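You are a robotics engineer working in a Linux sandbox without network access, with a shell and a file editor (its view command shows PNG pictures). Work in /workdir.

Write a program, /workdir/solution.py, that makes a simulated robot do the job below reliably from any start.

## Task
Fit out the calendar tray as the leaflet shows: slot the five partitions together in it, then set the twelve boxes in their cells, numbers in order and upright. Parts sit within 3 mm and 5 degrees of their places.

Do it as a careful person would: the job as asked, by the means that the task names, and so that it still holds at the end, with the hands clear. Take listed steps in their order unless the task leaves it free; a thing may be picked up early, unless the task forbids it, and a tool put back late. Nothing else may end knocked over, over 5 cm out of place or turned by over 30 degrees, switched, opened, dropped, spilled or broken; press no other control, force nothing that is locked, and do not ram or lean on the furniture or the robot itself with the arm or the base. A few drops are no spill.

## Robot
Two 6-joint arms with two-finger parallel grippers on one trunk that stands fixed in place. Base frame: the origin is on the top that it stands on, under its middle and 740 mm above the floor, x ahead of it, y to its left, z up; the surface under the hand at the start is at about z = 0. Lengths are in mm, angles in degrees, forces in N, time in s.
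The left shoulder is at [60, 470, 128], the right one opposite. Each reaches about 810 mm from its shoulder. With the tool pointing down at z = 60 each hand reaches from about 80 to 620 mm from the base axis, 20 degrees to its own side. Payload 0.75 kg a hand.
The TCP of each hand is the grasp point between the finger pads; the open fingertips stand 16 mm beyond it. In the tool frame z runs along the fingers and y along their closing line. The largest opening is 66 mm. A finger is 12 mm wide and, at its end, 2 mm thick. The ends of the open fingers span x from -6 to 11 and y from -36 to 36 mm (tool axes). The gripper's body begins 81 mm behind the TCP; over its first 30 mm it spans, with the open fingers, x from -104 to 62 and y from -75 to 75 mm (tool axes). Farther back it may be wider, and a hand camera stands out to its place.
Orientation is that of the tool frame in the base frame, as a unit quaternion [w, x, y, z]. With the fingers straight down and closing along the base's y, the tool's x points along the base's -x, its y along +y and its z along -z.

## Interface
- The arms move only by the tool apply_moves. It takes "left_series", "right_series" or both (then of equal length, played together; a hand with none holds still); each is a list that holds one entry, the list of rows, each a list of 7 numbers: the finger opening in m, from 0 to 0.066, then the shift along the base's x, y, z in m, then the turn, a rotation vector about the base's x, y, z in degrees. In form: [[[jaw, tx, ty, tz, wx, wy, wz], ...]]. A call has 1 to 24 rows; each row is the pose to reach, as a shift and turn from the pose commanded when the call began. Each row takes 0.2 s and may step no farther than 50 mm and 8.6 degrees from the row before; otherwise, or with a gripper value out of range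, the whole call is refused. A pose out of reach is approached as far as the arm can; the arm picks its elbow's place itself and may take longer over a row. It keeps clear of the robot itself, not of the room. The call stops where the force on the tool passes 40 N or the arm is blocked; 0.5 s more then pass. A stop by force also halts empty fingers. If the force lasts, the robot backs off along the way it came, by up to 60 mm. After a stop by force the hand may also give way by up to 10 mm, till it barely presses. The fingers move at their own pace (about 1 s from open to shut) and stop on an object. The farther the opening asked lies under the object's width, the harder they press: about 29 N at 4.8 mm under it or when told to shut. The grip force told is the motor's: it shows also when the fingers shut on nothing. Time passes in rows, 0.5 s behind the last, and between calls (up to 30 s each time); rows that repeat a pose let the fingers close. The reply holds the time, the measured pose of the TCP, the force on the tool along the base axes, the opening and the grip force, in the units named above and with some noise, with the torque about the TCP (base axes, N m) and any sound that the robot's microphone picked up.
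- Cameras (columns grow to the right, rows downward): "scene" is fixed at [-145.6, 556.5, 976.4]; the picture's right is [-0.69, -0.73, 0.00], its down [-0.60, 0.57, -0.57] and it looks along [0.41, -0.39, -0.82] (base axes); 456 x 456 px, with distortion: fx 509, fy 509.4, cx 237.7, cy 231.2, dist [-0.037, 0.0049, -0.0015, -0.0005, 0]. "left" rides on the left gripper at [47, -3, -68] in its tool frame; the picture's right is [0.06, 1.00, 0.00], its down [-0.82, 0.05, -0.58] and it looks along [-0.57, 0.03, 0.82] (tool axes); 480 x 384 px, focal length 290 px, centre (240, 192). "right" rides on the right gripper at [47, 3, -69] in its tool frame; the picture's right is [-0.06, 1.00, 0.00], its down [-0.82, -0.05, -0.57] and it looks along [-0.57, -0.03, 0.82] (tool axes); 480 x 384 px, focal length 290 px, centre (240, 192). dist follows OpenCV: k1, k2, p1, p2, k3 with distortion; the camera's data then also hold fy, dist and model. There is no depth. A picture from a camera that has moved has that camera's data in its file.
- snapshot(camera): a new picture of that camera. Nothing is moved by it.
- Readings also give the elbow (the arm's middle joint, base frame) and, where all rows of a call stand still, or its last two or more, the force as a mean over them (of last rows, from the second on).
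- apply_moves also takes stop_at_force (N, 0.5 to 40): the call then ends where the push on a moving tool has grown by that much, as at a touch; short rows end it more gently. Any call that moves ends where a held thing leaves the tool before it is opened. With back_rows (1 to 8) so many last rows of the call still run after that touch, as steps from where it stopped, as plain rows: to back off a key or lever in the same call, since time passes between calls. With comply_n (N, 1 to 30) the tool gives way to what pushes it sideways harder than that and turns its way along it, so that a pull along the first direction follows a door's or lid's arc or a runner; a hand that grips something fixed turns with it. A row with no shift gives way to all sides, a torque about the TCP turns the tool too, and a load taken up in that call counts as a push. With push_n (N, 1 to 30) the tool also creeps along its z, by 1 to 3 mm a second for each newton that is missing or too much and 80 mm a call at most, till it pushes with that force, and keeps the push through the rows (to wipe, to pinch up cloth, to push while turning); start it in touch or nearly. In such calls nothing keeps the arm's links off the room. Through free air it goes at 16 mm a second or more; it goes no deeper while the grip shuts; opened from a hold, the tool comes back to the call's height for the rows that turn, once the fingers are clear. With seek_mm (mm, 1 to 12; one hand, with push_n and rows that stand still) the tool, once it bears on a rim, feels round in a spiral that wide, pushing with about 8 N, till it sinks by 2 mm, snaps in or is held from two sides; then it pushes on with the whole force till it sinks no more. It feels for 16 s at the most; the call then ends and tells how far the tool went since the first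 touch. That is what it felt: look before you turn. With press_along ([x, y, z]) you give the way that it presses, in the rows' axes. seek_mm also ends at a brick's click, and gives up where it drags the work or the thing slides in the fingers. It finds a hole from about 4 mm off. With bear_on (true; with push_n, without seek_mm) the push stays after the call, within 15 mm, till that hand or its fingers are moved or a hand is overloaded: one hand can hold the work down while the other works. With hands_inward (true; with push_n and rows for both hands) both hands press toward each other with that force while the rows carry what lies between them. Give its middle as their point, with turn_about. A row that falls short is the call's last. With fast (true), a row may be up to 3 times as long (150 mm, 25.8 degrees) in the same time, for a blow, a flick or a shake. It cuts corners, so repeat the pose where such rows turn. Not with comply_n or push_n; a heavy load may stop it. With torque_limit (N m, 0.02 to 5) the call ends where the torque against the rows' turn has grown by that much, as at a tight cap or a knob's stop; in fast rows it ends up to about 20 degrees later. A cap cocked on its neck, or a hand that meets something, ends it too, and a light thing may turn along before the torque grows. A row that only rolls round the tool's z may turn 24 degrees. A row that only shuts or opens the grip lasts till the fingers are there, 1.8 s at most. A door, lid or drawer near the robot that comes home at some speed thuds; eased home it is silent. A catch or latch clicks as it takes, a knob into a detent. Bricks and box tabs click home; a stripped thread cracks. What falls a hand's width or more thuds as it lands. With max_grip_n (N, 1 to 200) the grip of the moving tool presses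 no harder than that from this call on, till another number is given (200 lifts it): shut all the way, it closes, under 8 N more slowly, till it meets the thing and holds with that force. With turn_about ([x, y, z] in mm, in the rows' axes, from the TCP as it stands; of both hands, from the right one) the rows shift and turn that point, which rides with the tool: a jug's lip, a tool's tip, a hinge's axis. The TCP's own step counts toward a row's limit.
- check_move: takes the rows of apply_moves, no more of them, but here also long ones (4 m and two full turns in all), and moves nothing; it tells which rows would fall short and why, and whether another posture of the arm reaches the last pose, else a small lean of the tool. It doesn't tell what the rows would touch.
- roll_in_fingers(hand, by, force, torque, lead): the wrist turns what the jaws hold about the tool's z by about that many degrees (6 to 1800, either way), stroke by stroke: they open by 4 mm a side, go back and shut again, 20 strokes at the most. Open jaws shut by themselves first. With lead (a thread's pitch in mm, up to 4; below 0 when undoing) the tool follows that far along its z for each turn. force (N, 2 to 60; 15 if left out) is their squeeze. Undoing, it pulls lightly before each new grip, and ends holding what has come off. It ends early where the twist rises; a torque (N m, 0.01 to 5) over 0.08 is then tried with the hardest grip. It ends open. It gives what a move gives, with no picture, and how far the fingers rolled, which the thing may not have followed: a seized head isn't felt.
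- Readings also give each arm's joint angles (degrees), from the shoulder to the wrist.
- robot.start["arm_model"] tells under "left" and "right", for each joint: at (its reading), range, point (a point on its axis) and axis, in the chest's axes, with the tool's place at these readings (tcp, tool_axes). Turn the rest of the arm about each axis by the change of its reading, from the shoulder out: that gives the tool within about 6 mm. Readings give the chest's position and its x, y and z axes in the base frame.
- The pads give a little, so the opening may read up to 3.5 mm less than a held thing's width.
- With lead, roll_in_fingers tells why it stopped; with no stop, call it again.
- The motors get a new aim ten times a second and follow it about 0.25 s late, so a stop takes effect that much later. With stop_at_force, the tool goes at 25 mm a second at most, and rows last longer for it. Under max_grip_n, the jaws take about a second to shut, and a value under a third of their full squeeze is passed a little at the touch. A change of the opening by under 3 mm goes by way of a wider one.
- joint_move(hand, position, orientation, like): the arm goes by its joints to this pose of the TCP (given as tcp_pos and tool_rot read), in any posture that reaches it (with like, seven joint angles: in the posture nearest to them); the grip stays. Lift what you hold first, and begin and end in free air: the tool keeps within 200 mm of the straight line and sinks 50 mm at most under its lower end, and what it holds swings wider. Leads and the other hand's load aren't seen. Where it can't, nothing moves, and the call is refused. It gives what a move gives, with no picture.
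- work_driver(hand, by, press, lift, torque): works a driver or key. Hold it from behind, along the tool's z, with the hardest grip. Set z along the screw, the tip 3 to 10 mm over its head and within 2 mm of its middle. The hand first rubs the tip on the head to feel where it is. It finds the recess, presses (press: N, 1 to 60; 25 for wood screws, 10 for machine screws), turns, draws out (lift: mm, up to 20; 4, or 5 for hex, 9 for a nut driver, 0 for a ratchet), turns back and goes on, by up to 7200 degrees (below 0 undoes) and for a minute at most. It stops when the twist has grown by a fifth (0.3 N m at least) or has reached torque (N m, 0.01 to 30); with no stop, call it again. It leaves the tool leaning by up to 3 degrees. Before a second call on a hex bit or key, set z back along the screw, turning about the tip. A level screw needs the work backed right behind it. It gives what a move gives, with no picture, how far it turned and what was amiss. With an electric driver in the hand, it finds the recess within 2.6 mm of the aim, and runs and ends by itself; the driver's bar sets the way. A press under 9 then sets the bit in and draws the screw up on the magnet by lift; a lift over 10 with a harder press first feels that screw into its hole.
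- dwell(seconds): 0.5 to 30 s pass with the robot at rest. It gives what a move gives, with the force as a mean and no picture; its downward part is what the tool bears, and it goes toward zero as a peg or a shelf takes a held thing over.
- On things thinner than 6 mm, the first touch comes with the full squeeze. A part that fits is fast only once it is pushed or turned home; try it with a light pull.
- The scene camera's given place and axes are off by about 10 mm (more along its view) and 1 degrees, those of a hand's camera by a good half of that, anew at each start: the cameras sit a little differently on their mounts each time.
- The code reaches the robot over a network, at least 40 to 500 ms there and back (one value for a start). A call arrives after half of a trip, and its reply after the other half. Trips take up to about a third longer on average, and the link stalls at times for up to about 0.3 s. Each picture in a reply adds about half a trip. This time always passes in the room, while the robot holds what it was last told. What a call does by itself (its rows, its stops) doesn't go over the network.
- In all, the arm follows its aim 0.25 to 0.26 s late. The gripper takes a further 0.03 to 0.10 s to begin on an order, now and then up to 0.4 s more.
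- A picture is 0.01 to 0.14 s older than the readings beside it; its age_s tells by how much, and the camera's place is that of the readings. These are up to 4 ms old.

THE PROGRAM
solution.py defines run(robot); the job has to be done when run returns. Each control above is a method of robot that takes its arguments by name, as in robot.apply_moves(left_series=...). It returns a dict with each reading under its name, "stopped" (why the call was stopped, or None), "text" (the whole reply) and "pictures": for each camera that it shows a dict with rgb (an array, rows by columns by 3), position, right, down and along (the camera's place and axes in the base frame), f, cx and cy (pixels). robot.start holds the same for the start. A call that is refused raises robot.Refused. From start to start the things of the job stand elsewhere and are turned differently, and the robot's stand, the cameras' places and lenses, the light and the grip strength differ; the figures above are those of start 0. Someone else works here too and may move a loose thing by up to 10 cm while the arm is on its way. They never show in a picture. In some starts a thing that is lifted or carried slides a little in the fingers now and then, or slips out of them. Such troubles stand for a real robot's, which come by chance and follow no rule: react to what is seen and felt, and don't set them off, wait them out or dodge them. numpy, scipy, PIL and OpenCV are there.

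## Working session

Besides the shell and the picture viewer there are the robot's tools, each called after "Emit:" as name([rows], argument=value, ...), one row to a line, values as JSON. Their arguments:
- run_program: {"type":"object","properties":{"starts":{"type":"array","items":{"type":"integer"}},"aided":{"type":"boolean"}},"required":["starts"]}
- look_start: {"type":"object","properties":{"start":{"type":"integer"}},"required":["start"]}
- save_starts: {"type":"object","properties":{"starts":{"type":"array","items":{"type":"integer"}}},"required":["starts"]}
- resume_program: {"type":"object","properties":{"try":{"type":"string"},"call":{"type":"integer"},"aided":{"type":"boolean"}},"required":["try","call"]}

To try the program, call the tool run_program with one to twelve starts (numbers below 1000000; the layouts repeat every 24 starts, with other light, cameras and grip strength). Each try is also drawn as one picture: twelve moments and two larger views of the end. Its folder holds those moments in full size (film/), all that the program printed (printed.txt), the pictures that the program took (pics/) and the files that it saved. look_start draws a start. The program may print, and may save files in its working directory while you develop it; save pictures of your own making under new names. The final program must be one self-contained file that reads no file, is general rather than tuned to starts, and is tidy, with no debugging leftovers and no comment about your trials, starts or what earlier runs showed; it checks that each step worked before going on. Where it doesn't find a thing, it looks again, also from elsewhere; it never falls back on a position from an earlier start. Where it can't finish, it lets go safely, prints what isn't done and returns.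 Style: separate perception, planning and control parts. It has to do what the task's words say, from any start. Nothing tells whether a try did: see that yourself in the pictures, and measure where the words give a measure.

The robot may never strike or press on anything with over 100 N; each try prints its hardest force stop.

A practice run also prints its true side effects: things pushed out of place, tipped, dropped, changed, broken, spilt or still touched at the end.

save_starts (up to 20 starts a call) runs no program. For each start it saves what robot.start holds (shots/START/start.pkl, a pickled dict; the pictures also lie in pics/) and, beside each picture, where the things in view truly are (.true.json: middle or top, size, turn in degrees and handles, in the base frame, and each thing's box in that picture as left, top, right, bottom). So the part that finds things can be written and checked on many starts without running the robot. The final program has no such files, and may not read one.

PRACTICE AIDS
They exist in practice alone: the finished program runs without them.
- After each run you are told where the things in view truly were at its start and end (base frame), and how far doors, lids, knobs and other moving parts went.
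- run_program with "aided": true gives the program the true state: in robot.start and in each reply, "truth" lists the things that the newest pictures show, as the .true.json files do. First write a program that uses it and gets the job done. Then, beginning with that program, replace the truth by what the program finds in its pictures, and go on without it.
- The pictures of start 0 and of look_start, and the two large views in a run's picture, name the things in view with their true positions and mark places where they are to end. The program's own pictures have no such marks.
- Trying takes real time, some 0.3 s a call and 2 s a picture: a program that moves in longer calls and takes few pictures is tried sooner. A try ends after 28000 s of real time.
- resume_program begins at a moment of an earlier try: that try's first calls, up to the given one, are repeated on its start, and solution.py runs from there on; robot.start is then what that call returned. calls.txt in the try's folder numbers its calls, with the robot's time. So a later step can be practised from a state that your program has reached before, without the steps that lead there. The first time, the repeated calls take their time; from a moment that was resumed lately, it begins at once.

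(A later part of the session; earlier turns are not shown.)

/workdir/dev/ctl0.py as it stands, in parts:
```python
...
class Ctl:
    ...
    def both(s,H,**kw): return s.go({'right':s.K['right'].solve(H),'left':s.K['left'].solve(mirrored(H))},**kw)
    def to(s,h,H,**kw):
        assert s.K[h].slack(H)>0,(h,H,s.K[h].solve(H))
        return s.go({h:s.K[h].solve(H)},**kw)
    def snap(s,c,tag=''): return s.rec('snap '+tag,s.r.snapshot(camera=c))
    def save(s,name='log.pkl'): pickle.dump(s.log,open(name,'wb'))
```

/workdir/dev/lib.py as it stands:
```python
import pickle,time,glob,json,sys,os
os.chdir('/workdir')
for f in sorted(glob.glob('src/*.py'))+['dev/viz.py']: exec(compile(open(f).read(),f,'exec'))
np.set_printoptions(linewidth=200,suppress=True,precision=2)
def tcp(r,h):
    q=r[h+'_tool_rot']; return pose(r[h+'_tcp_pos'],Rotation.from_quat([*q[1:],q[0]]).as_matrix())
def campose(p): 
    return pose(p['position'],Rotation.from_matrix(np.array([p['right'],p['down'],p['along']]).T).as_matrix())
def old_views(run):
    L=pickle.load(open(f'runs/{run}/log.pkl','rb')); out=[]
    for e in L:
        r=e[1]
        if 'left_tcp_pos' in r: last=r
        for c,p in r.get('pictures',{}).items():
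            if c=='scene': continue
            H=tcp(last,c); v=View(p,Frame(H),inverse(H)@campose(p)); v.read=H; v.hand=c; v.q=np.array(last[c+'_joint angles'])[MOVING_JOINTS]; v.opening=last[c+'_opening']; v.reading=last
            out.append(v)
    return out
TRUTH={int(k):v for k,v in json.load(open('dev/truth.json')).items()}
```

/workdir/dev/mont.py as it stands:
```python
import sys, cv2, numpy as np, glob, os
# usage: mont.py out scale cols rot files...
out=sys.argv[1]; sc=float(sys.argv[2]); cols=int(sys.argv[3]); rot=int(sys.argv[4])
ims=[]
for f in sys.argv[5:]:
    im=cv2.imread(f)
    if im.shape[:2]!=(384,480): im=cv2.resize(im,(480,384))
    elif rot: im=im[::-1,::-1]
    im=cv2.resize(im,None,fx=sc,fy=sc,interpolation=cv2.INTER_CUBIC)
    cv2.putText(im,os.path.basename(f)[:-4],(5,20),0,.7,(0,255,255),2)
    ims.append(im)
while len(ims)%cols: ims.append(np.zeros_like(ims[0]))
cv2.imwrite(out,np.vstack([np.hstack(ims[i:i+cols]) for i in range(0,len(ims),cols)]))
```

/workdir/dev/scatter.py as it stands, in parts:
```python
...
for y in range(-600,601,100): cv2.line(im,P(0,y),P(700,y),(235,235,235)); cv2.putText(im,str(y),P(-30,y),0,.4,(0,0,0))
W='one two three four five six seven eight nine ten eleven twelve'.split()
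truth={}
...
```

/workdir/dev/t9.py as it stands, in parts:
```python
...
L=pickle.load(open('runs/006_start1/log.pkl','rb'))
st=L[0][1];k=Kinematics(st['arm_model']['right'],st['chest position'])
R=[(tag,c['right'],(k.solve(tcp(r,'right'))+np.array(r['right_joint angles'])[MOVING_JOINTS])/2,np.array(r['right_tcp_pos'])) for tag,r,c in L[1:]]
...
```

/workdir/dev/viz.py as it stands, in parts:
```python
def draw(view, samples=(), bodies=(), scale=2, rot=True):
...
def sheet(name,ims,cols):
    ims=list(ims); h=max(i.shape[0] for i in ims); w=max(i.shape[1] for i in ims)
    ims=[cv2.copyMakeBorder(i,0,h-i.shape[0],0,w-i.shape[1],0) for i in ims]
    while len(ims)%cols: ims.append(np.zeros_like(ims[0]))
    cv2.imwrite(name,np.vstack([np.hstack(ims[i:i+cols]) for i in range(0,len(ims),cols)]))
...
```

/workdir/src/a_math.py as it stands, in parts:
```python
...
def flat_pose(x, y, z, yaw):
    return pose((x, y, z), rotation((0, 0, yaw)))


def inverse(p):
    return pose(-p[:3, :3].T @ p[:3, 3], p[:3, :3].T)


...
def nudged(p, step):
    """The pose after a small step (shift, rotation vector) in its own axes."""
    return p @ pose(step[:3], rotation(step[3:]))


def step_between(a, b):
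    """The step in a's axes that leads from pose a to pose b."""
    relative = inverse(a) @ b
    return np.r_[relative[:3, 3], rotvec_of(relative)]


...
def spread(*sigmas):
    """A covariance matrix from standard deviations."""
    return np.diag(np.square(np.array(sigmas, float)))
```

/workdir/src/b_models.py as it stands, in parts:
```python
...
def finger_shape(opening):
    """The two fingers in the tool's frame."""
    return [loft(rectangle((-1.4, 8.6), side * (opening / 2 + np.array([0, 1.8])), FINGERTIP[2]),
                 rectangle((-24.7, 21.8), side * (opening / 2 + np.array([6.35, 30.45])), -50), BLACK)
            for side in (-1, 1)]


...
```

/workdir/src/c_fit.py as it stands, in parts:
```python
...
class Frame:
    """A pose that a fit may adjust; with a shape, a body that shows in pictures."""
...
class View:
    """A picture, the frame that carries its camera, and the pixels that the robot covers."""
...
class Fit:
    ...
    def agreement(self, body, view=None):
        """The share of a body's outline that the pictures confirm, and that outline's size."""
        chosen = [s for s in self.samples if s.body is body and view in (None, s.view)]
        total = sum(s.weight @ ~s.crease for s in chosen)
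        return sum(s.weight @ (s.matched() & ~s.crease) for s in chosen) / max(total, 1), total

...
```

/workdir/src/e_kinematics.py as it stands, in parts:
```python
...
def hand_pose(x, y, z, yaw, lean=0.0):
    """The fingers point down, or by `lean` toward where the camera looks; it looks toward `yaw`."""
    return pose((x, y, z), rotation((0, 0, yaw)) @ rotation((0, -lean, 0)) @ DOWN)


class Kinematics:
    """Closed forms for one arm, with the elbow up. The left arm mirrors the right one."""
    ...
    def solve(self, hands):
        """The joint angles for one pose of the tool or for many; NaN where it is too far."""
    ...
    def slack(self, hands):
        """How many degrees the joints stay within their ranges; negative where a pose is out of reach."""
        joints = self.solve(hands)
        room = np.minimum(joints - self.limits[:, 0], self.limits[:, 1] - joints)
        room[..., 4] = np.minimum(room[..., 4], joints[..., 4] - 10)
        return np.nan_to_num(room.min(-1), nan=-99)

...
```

View /workdir/view/a.png

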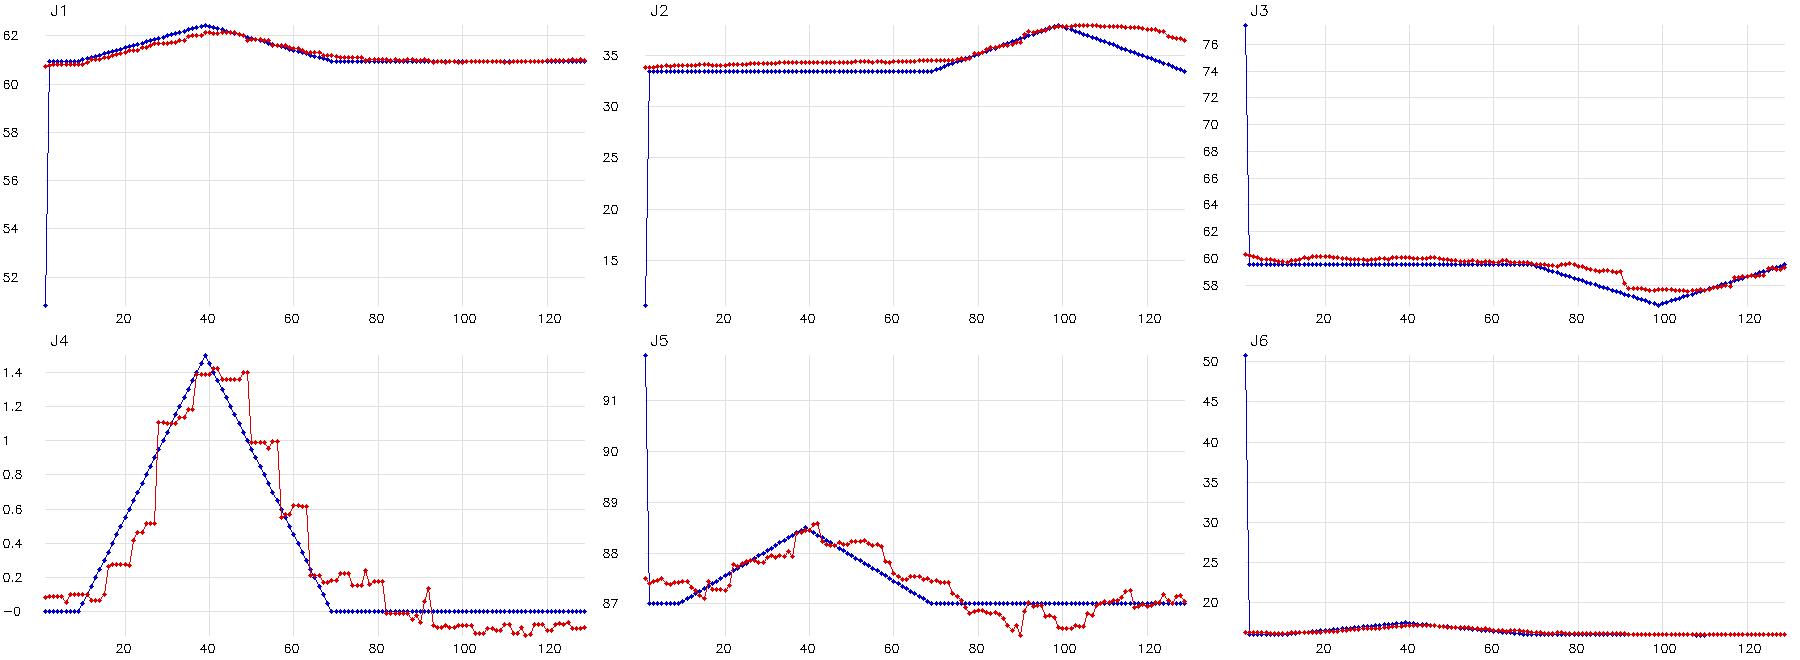

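```bash
cd /workdir; cat > dev/e4.py <<'E'
SURVEY=[(300,-190,-165,-20),(340,-170,150,-20),(220,-270,100,-20),(380,-270,70,-10),(380,-390,30,-10),(360,-510,-10,-15),(260,-350,-95,-15)]
def run(robot):
    c=Ctl(robot); rng=np.random.default_rng(int(robot.start['left_tcp_pos'][1]*10))
    c.both(hand_pose(320,-250,280,0))
    for x,y,yaw,lean in SURVEY:
        c.both(hand_pose(x,y,280,yaw,lean),hold=1); c.snap('left','survey'); c.snap('right','survey')
    c.both(hand_pose(250,-350,240,0))
    for h in ('right','left'):
        M=(lambda H:H) if h=='right' else mirrored
        for p in [(220,-60,190,40,0),(320,-90,150,90,5),(390,-90,170,130,0),(290,-20,120,0,0)]:
            c.to(h,M(hand_pose(*p)),hold=1); c.snap(h,'tray')
        n=0
        while n<3:
            H=M(hand_pose(rng.uniform(180,400),rng.uniform(-480,-150),120,rng.uniform(-180,180),rng.uniform(-20,15)))
            if c.K[h].slack(H)<10 or np.linalg.norm(H[:2,3]-c.K[h].shoulder[:2])<260: continue
            c.to(h,H,hold=1); c.snap(h,'low'); n+=1
        c.to(h,M(hand_pose(250,-350,240,0)))
    c.save()
E
cat src/a_math.py src/e_kinematics.py dev/ctl0.py dev/e4.py > solution.py
```

```text
(no output)
```

Emit:
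run_program(starts=[2,5,8,15,17,19], aided=true)

```text
start 2: the program ran to its end; ended at 99 s after 56 calls; force stops 0; side effects: none; picture: runs/007_start2/film.png
truly, at the start (base frame, mm): long partition middle [353.0, 231.0, 21.0], turned -62.0 degrees; long partition middle [385.0, 248.0, 21.0], turned -62.0 degrees; short partition middle [364.0, -303.0, 21.0], turned -85.0 degrees; short partition middle [399.0, -301.0, 21.0], turned -85.0 degrees; short partition middle [435.0, -298.0, 21.0], turned -85.0 degrees; number one box middle [97.0, -86.0, 26.0], turned -90.0 degrees; number two box middle [187.0, 146.0, 26.0], turned 155.0 degrees; number three box middle [114.0, -234.0, 26.0], turned -147.0 degrees; number four box middle [522.0, -344.0, 26.0], turned 2.0 degrees; number five box middle [522.0, 243.0, 26.0], turned 6.0 degrees; number six box middle [384.0, -445.0, 26.0], turned -74.0 degrees; number seven box middle [334.0, 448.0, 26.0], turned 115.0 degrees; number eight box middle [133.0, 51.0, 26.0], turned -126.0 degrees; number nine box middle [475.0, -166.0, 26.0], turned 49.0 degrees; number ten box middle [206.0, 396.0, 26.0], turned 179.0 degrees; number eleven box middle [198.0, -224.0, 26.0], turned -104.0 degrees
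truly, at the end (base frame, mm): long partition middle [353.0, 231.0, 21.0], turned -62.0 degrees; long partition middle [385.0, 248.0, 21.0], turned -62.0 degrees; short partition middle [364.0, -303.0, 21.0], turned -85.0 degrees; short partition middle [399.0, -301.0, 21.0], turned -85.0 degrees; short partition middle [435.0, -298.0, 21.0], turned -85.0 degrees; number one box middle [97.0, -86.0, 26.0], turned -90.0 degrees; number two box middle [187.0, 146.0, 26.0], turned 155.0 degrees; number three box middle [114.0, -234.0, 26.0], turned -147.0 degrees; number four box middle [522.0, -344.0, 26.0], turned 2.0 degrees; number five box middle [522.0, 243.0, 26.0], turned 6.0 degrees; number six box middle [384.0, -445.0, 26.0], turned -74.0 degrees; number seven box middle [334.0, 448.0, 26.0], turned 115.0 degrees; number eight box middle [133.0, 51.0, 26.0], turned -126.0 degrees; number ten box middle [206.0, 396.0, 26.0], turned 179.0 degrees; number eleven box middle [198.0, -224.0, 26.0], turned -104.0 degrees; number twelve box middle [101.0, 214.0, 26.0], turned 159.0 degrees

start 5: the program ran to its end; ended at 87 s after 57 calls; force stops 0; side effects: none; picture: runs/007_start5/film.png
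truly, at the start (base frame, mm): long partition middle [448.0, 406.0, 21.0], turned -78.0 degrees; long partition middle [483.0, 413.0, 21.0], turned -78.0 degrees; short partition middle [421.0, -214.0, 21.0], turned -97.0 degrees; short partition middle [457.0, -219.0, 21.0], turned -97.0 degrees; short partition middle [492.0, -223.0, 21.0], turned -97.0 degrees; number one box middle [261.0, -116.0, 26.0], turned 89.0 degrees; number two box middle [84.0, 286.0, 26.0], turned -88.0 degrees; number three box middle [52.0, -302.0, 26.0], turned 74.0 degrees; number four box middle [613.0, -195.0, 26.0], turned 102.0 degrees; number five box middle [462.0, 252.0, 26.0], turned 105.0 degrees; number six box middle [344.0, -397.0, 26.0], turned 115.0 degrees; number seven box middle [96.0, 189.0, 26.0], turned 178.0 degrees; number eight box middle [481.0, 51.0, 26.0], turned 39.0 degrees; number nine box middle [127.0, 51.0, 26.0], turned -48.0 degrees; number ten box middle [330.0, 417.0, 26.0], turned -73.0 degrees; number eleven box middle [302.0, -208.0, 26.0], turned 27.0 degrees
truly, at the end (base frame, mm): long partition middle [448.0, 406.0, 21.0], turned -78.0 degrees; long partition middle [483.0, 413.0, 21.0], turned -78.0 degrees; short partition middle [421.0, -214.0, 21.0], turned -97.0 degrees; short partition middle [457.0, -219.0, 21.0], turned -97.0 degrees; short partition middle [492.0, -223.0, 21.0], turned -97.0 degrees; number one box middle [261.0, -116.0, 26.0], turned 89.0 degrees; number two box middle [84.0, 286.0, 26.0], turned -88.0 degrees; number three box middle [52.0, -302.0, 26.0], turned 74.0 degrees; number four box middle [613.0, -195.0, 26.0], turned 102.0 degrees; number five box middle [462.0, 252.0, 26.0], turned 105.0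 degrees; number six box middle [344.0, -397.0, 26.0], turned 115.0 degrees; number seven box middle [96.0, 189.0, 26.0], turned 178.0 degrees; number nine box middle [127.0, 51.0, 26.0], turned -48.0 degrees; number ten box middle [330.0, 417.0, 26.0], turned -73.0 degrees; number eleven box middle [302.0, -208.0, 26.0], turned 27.0 degrees; number twelve box middle [256.0, 265.0, 26.0], turned 39.0 degrees

start 8: the program ran to its end; ended at 99 s after 57 calls; force stops 0; side effects: none; picture: runs/007_start8/film.png
truly, at the start (base frame, mm): long partition middle [478.0, 289.0, 21.0], turned -93.0 degrees; long partition middle [514.0, 287.0, 21.0], turned -93.0 degrees; short partition middle [420.0, -283.0, 21.0], turned -94.0 degrees; short partition middle [456.0, -285.0, 21.0], turned -94.0 degrees; short partition middle [491.0, -288.0, 21.0], turned -94.0 degrees; number one box middle [469.0, -67.0, 26.0], turned -19.0 degrees; number two box middle [210.0, 282.0, 26.0], turned -35.0 degrees; number three box middle [281.0, -458.0, 26.0], turned 16.0 degrees; number four box middle [323.0, -292.0, 26.0], turned 50.0 degrees; number five box middle [157.0, -2.0, 26.0], turned -1.0 degrees; number six box middle [406.0, -471.0, 26.0], turned -107.0 degrees; number seven box middle [89.0, 105.0, 26.0], turned -19.0 degrees; number eight box middle [470.0, 51.0, 26.0], turned 86.0 degrees; number nine box middle [186.0, -205.0, 26.0], turned -106.0 degrees; number ten box middle [385.0, 436.0, 26.0], turned -33.0 degrees; number eleven box middle [630.0, -287.0, 26.0], turned -167.0 degrees
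truly, at the end (base frame, mm): long partition middle [478.0, 289.0, 21.0], turned -93.0 degrees; long partition middle [514.0, 287.0, 21.0], turned -93.0 degrees; short partition middle [420.0, -283.0, 21.0], turned -94.0 degrees; short partition middle [456.0, -285.0, 21.0], turned -94.0 degrees; short partition middle [491.0, -288.0, 21.0], turned -94.0 degrees; number one box middle [469.0, -67.0, 26.0], turned -19.0 degrees; number two box middle [210.0, 282.0, 26.0], turned -35.0 degrees; number three box middle [281.0, -458.0, 26.0], turned 16.0 degrees; number four box middle [323.0, -292.0, 26.0], turned 50.0 degrees; number five box middle [157.0, -2.0, 26.0], turned -1.0 degrees; number six box middle [406.0, -471.0, 26.0], turned -107.0 degrees; number seven box middle [89.0, 105.0, 26.0], turned -19.0 degrees; number eight box middle [470.0, 51.0, 26.0], turned 86.0 degrees; number nine box middle [186.0, -205.0, 26.0], turned -106.0 degrees; number ten box middle [385.0, 436.0, 26.0], turned -33.0 degrees; number eleven box middle [630.0, -287.0, 26.0], turned -167.0 degrees

start 15: the program ran to its end; ended at 103 s after 56 calls; force stops 0; side effects: none; picture: runs/007_start15/film.png
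truly, at the start (base frame, mm): long partition middle [413.0, 360.0, 21.0], turned -101.0 degrees; long partition middle [449.0, 354.0, 21.0], turned -101.0 degrees; short partition middle [407.0, -222.0, 21.0], turned -76.0 degrees; short partition middle [442.0, -213.0, 21.0], turned -76.0 degrees; short partition middle [477.0, -204.0, 21.0], turned -76.0 degrees; number one box middle [93.0, -222.0, 26.0], turned 122.0 degrees; number two box middle [482.0, 128.0, 26.0], turned -84.0 degrees; number three box middle [270.0, -374.0, 26.0], turned 39.0 degrees; number four box middle [473.0, 41.0, 26.0], turned -47.0 degrees; number five box middle [131.0, 295.0, 26.0], turned 69.0 degrees; number six box middle [307.0, -192.0, 26.0], turned 22.0 degrees; number seven box middle [282.0, 363.0, 26.0], turned 48.0 degrees; number eight box middle [161.0, 87.0, 26.0], turned 20.0 degrees; number nine box middle [142.0, -2.0, 26.0], turned -157.0 degrees; number ten box middle [290.0, 460.0, 26.0], turned 124.0 degrees; number eleven box middle [364.0, -361.0, 26.0], turned -179.0 degrees
truly, at the end (base frame, mm): long partition middle [413.0, 360.0, 21.0], turned -101.0 degrees; long partition middle [449.0, 354.0, 21.0], turned -101.0 degrees; short partition middle [407.0, -222.0, 21.0], turned -76.0 degrees; short partition middle [442.0, -213.0, 21.0], turned -76.0 degrees; short partition middle [477.0, -204.0, 21.0], turned -76.0 degrees; number one box middle [93.0, -222.0, 26.0], turned 122.0 degrees; number two box middle [482.0, 128.0, 26.0], turned -84.0 degrees; number three box middle [270.0, -374.0, 26.0], turned 39.0 degrees; number four box middle [473.0, 41.0, 26.0], turned -47.0 degrees; number five box middle [131.0, 295.0, 26.0], turned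 69.0 degrees; number six box middle [307.0, -192.0, 26.0], turned 22.0 degrees; number seven box middle [282.0, 363.0, 26.0], turned 48.0 degrees; number eight box middle [161.0, 87.0, 26.0], turned 20.0 degrees; number nine box middle [142.0, -2.0, 26.0], turned -157.0 degrees; number ten box middle [290.0, 460.0, 26.0], turned 124.0 degrees; number eleven box middle [364.0, -361.0, 26.0], turned -179.0 degrees

start 17: the program ran to its end; ended at 87 s after 55 calls; force stops 0; side effects: none; picture: runs/007_start17/film.png
truly, at the start (base frame, mm): long partition middle [419.0, 395.0, 21.0], turned -108.0 degrees; long partition middle [454.0, 384.0, 21.0], turned -108.0 degrees; short partition middle [379.0, -192.0, 21.0], turned -89.0 degrees; short partition middle [415.0, -192.0, 21.0], turned -89.0 degrees; short partition middle [451.0, -191.0, 21.0], turned -89.0 degrees; number one box middle [474.0, 14.0, 26.0], turned 9.0 degrees; number two box middle [247.0, 260.0, 26.0], turned 7.0 degrees; number three box middle [166.0, -320.0, 26.0], turned -121.0 degrees; number four box middle [563.0, -193.0, 26.0], turned 77.0 degrees; number five box middle [187.0, 85.0, 26.0], turned 32.0 degrees; number six box middle [338.0, -329.0, 26.0], turned -95.0 degrees; number seven box middle [326.0, 541.0, 26.0], turned 179.0 degrees; number eight box middle [147.0, 201.0, 26.0], turned -37.0 degrees; number nine box middle [149.0, 12.0, 26.0], turned 1.0 degrees; number ten box middle [185.0, 332.0, 26.0], turned -179.0 degrees; number eleven box middle [106.0, -186.0, 26.0], turned 141.0 degrees
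truly, at the end (base frame, mm): long partition middle [419.0, 395.0, 21.0], turned -108.0 degrees; long partition middle [454.0, 384.0, 21.0], turned -108.0 degrees; short partition middle [379.0, -192.0, 21.0], turned -89.0 degrees; short partition middle [415.0, -192.0, 21.0], turned -89.0 degrees; short partition middle [451.0, -191.0, 21.0], turned -89.0 degrees; number one box middle [474.0, 14.0, 26.0], turned 9.0 degrees; number two box middle [247.0, 260.0, 26.0], turned 7.0 degrees; number three box middle [166.0, -320.0, 26.0], turned -121.0 degrees; number four box middle [563.0, -193.0, 26.0], turned 77.0 degrees; number five box middle [187.0, 85.0, 26.0], turned 32.0 degrees; number six box middle [338.0, -329.0, 26.0], turned -95.0 degrees; number seven box middle [326.0, 541.0, 26.0], turned 179.0 degrees; number eight box middle [147.0, 201.0, 26.0], turned -37.0 degrees; number nine box middle [149.0, 12.0, 26.0], turned 1.0 degrees; number ten box middle [185.0, 332.0, 26.0], turned -179.0 degrees; number eleven box middle [106.0, -186.0, 26.0], turned 141.0 degrees

start 19: the program ran to its end; ended at 79 s after 56 calls; force stops 0; side effects: none; picture: runs/007_start19/film.png
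truly, at the start (base frame, mm): long partition middle [381.0, 235.0, 21.0], turned -89.0 degrees; long partition middle [417.0, 236.0, 21.0], turned -89.0 degrees; short partition middle [388.0, -326.0, 21.0], turned -92.0 degrees; short partition middle [424.0, -327.0, 21.0], turned -92.0 degrees; short partition middle [460.0, -328.0, 21.0], turned -92.0 degrees; number one box middle [312.0, -225.0, 26.0], turned -165.0 degrees; number two box middle [60.0, 246.0, 26.0], turned 150.0 degrees; number three box middle [260.0, -324.0, 26.0], turned 74.0 degrees; number four box middle [148.0, -332.0, 26.0], turned 16.0 degrees; number five box middle [88.0, -24.0, 26.0], turned -119.0 degrees; number seven box middle [128.0, 136.0, 26.0], turned 21.0 degrees; number eight box middle [215.0, 337.0, 26.0], turned 110.0 degrees; number nine box middle [130.0, -213.0, 26.0], turned 3.0 degrees; number ten box middle [189.0, 244.0, 26.0], turned -133.0 degrees; number eleven box middle [348.0, -516.0, 26.0], turned 16.0 degrees; number twelve box middle [343.0, 436.0, 26.0], turned 39.0 degrees
truly, at the end (base frame, mm): long partition middle [381.0, 235.0, 21.0], turned -89.0 degrees; long partition middle [417.0, 236.0, 21.0], turned -89.0 degrees; short partition middle [388.0, -326.0, 21.0], turned -92.0 degrees; short partition middle [424.0, -327.0, 21.0], turned -92.0 degrees; short partition middle [460.0, -328.0, 21.0], turned -92.0 degrees; number one box middle [312.0, -225.0, 26.0], turned -165.0 degrees; number two box middle [60.0, 246.0, 26.0], turned 150.0 degrees; number three box middle [260.0, -324.0, 26.0], turned 74.0 degrees; number four box middle [148.0, -332.0, 26.0], turned 16.0 degrees; number five box middle [88.0, -24.0, 26.0], turned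 -119.0 degrees; number six box middle [213.0, -410.0, 26.0], turned -96.0 degrees; number seven box middle [128.0, 136.0, 26.0], turned 21.0 degrees; number eight box middle [215.0, 337.0, 26.0], turned 110.0 degrees; number nine box middle [130.0, -213.0, 26.0], turned 3.0 degrees; number ten box middle [189.0, 244.0, 26.0], turned -133.0 degrees; number eleven box middle [348.0, -516.0, 26.0], turned 16.0 degrees
```

```bash
ls -la --time-style=full-iso /workdir/runs/*/log.pkl /workdir/runs/*/solution.py
```

```text
-rw-r--r-- 1 agent agent 11327962 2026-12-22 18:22:55.790413336 +0000 /workdir/runs/004_start0/log.pkl
-rw-r--r-- 1 agent agent     3283 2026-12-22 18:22:29.618412232 +0000 /workdir/runs/004_start0/solution.py
-rw-r--r-- 1 agent agent 16866106 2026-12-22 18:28:10.654426616 +0000 /workdir/runs/005_start0/log.pkl
-rw-r--r-- 1 agent agent     3838 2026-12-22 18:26:07.359050500 +0000 /workdir/runs/005_start0/solution.py
-rw-r--r-- 1 agent agent  2644353 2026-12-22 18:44:29.114467886 +0000 /workdir/runs/006_start1/log.pkl
-rw-r--r-- 1 agent agent     9918 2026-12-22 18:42:57.069614760 +0000 /workdir/runs/006_start1/solution.py
-rw-r--r-- 1 agent agent 17426400 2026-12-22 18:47:15.278474895 +0000 /workdir/runs/007_start15/log.pkl
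-rw-r--r-- 1 agent agent     9672 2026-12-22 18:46:20.545828338 +0000 /workdir/runs/007_start15/solution.py
-rw-r--r-- 1 agent agent 17422023 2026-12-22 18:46:51.582473895 +0000 /workdir/runs/007_start17/log.pkl
-rw-r--r-- 1 agent agent     9672 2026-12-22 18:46:01.913305841 +0000 /workdir/runs/007_start17/solution.py
-rw-r--r-- 1 agent agent 17426656 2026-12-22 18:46:52.222473922 +0000 /workdir/runs/007_start19/log.pkl
-rw-r--r-- 1 agent agent     9672 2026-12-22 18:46:02.249049811 +0000 /workdir/runs/007_start19/solution.py
-rw-r--r-- 1 agent agent 17426423 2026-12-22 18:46:59.122474213 +0000 /workdir/runs/007_start2/log.pkl
-rw-r--r-- 1 agent agent     9672 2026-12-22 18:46:01.915175672 +0000 /workdir/runs/007_start2/solution.py
-rw-r--r-- 1 agent agent 17430705 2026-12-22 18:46:52.366473928 +0000 /workdir/runs/007_start5/log.pkl
-rw-r--r-- 1 agent agent     9672 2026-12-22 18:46:02.328348178 +0000 /workdir/runs/007_start5/solution.py
-rw-r--r-- 1 agent agent 17430846 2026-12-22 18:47:18.546475032 +0000 /workdir/runs/007_start8/log.pkl
-rw-r--r-- 1 agent agent     9672 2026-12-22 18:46:23.080577881 +0000 /workdir/runs/007_start8/solution.py
```

```bash
cd /workdir; python3 dev/mont.py view/a.png 0.58 7 1 $(ls runs/007_start15/pics/*_left.png | tail -n +2) $(ls runs/007_start15/pics/*_right.png | tail -n +2)  $(ls runs/007_start5/pics/*_right.png | tail -n +2)
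```

```text
(no output)
```

View /workdir/view/a.png

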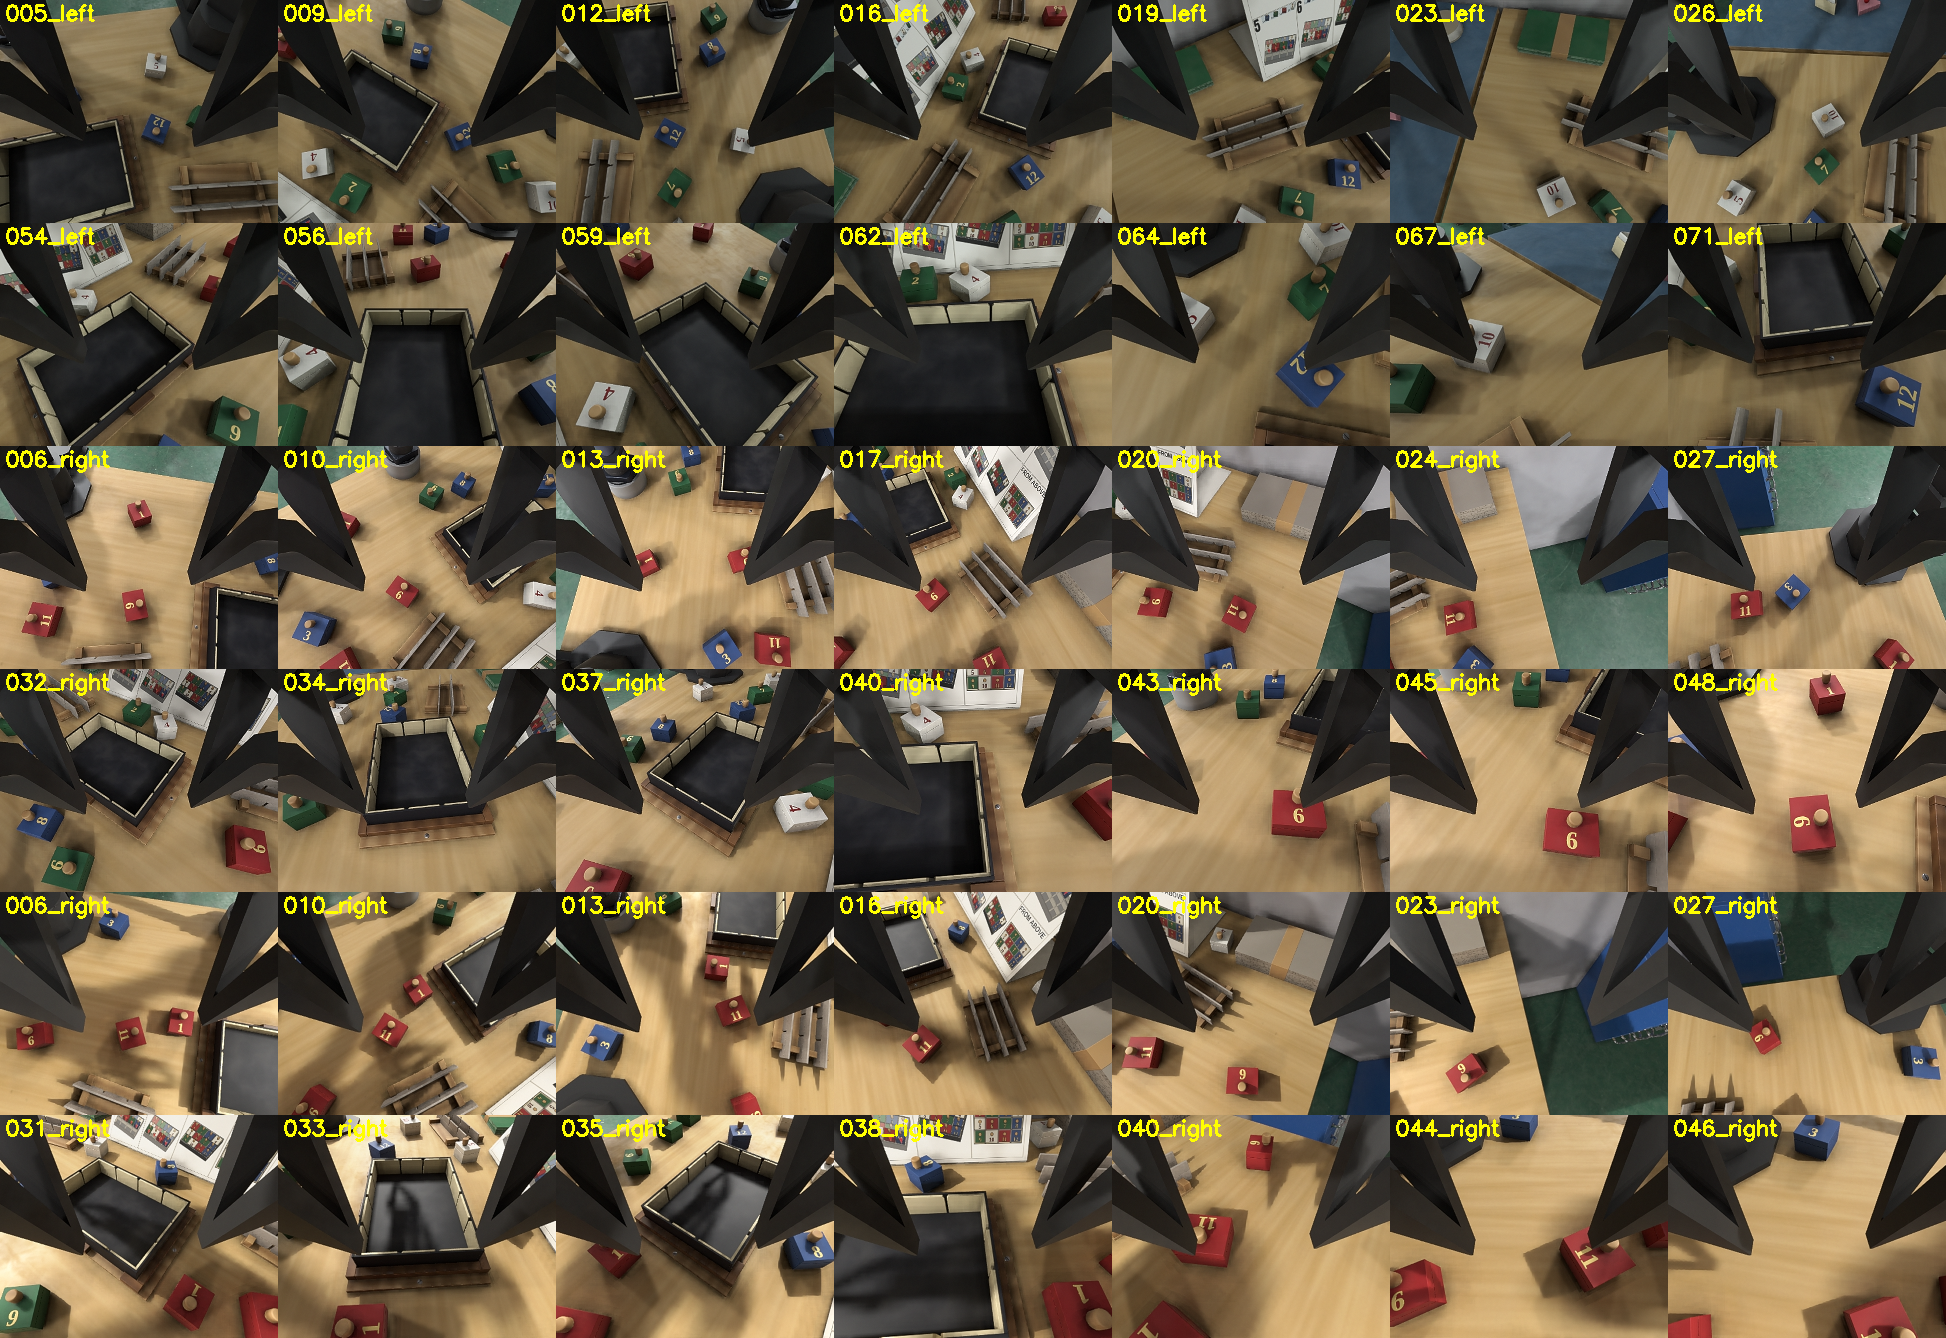

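```bash
cd /workdir; cat >> dev/lib.py <<'E'
WORDS='one two three four five six seven eight nine ten eleven twelve'.split()
def true_things(run):
    s=int(run.split('start')[1]); T={(t['name'],*t['centre']):t for t in TRUTH[s%24]}
    for e in pickle.load(open(f'runs/{run}/log.pkl','rb')):
        for t in e[1].get('truth',[]): T[(t['name'],*t['centre'])]=t
    out=[]
    for t in T.values():
        k=BOXES[WORDS.index(t['name'].split()[1])] if 'box' in t['name'] else LONG if 'long' in t['name'] else SHORT
        f=Frame(flat_pose(*t['centre'][:2],t['foot_top_z'][0],t['yaw']),k.shape); f.kind=k; out.append(f)
    return out
def raw_views(run):
    L=pickle.load(open(f'runs/{run}/log.pkl','rb')); out=[]; st=L[0][1]
    K={h:Kinematics(st['arm_model'][h],st['chest position']) for h in ('left','right')}
    M={h:inverse(tcp(st,h))@campose(st['pictures'][h]) for h in K}
    for e in L:
        r=e[1]
        if 'left_tcp_pos' in r: last=r
        for c,p in r.get('pictures',{}).items():
            if c=='scene': continue
            H=campose(p)@inverse(M[c]); v=View(p,Frame(H),M[c]); v.read=H; v.hand=c; v.k=K[c]; v.q=K[c].solve(H); v.opening=last[c+'_opening']; v.tag=e[0]; v.picture=p
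            out.append(v)
    return out
RUNS=[f'007_start{s}' for s in (2,5,8,15,17,19)]
E
cat > dev/t11.py <<'E'
exec(open('/workdir/dev/lib.py').read())
ims=[];out={}
for run in RUNS:
    V=raw_views(run)
    for h in ('left','right'):
        W=[v for v in V if v.hand==h and v.tag in('start','snap survey')]
        p=dict(W[0].picture,rgb=np.mean([v.rgb for v in W],0).astype(np.uint8))
        hand=Frame(np.eye(4),finger_shape(66)); res=[]; t=time.time()
        for d in (-12,-6,0,6,12):
            v=View(p,Frame(nudged(W[0].mount,[0,0,d,0,0,0])),np.eye(4))
            f=Fit([(v,hand,[hand])],[Prior(v.carrier,v.carrier.pose,spread(3.5,3.5,3,.3,.3,.3))]).run(45)
            f=Fit([(v,hand,[hand])],[Prior(v.carrier,W[0].mount,spread(3.5,3.5,7,.3,.3,.3))]).run(4)
            res.append((f.agreement(hand)[0],v,f))
        a,v,f=max(res,key=lambda r:r[0])
        print(run,h,np.array([r[0] for r in res]),step_between(W[0].mount,v.carrier.pose),round(time.time()-t,2))
        out[run,h]=v.carrier.pose
        ims.append(draw(v,f.samples,scale=1))
pickle.dump(out,open('dev/mounts.pkl','wb'))
sheet('view/a.png',ims,4)
E
python3 dev/t11.py
```

```text
007_start2 left [1. 1. 1. 1. 1.] [-2.37  0.89  0.55  0.28  0.32 -0.06] 0.15
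007_start2 right [0.98 0.98 0.98 0.98 0.68] [ 3.19  0.9  -7.35 -0.2  -0.43  0.41] 0.15
007_start5 left [0.43 0.68 1.   1.   1.  ] [ 0.8   0.31  9.85  0.09  0.2  -0.4 ] 0.14
007_start5 right [0.9 0.9 0.9 0.9 0.9] [ 2.34 -2.5  -2.27  0.3  -0.21 -0.  ] 0.14
007_start8 left [0.38 0.6  0.66 0.99 0.99] [ 3.93  4.31 12.21 -0.26 -0.34  0.09] 0.15
007_start8 right [0.92 0.92 0.92 0.92 0.92] [-1.42  5.51 -0.16 -0.52  0.3   0.11] 0.14
007_start15 left [0.96 0.96 0.96 0.96 0.69] [-0.34  2.19 -9.32  0.26  0.34  0.05] 0.14
007_start15 right [0.86 0.86 0.86 0.66 0.47] [  0.23   1.74 -15.84  -0.23  -0.49  -0.03] 0.14
007_start17 left [0.85 0.85 0.85 0.72 0.48] [  5.17   7.18 -12.46  -0.14   0.45  -0.31] 0.15
007_start17 right [0.61 0.95 0.95 0.95 0.95] [-2.81 -0.11  8.27 -0.41 -0.55 -0.24] 0.14
007_start19 left [1. 1. 1. 1. 1.] [-1.86  2.1   0.19  0.25 -0.33 -0.63] 0.14
007_start19 right [0.99 0.99 0.99 0.99 0.99] [ 3.12  3.    1.1  -0.14 -0.52  0.01] 0.14
```

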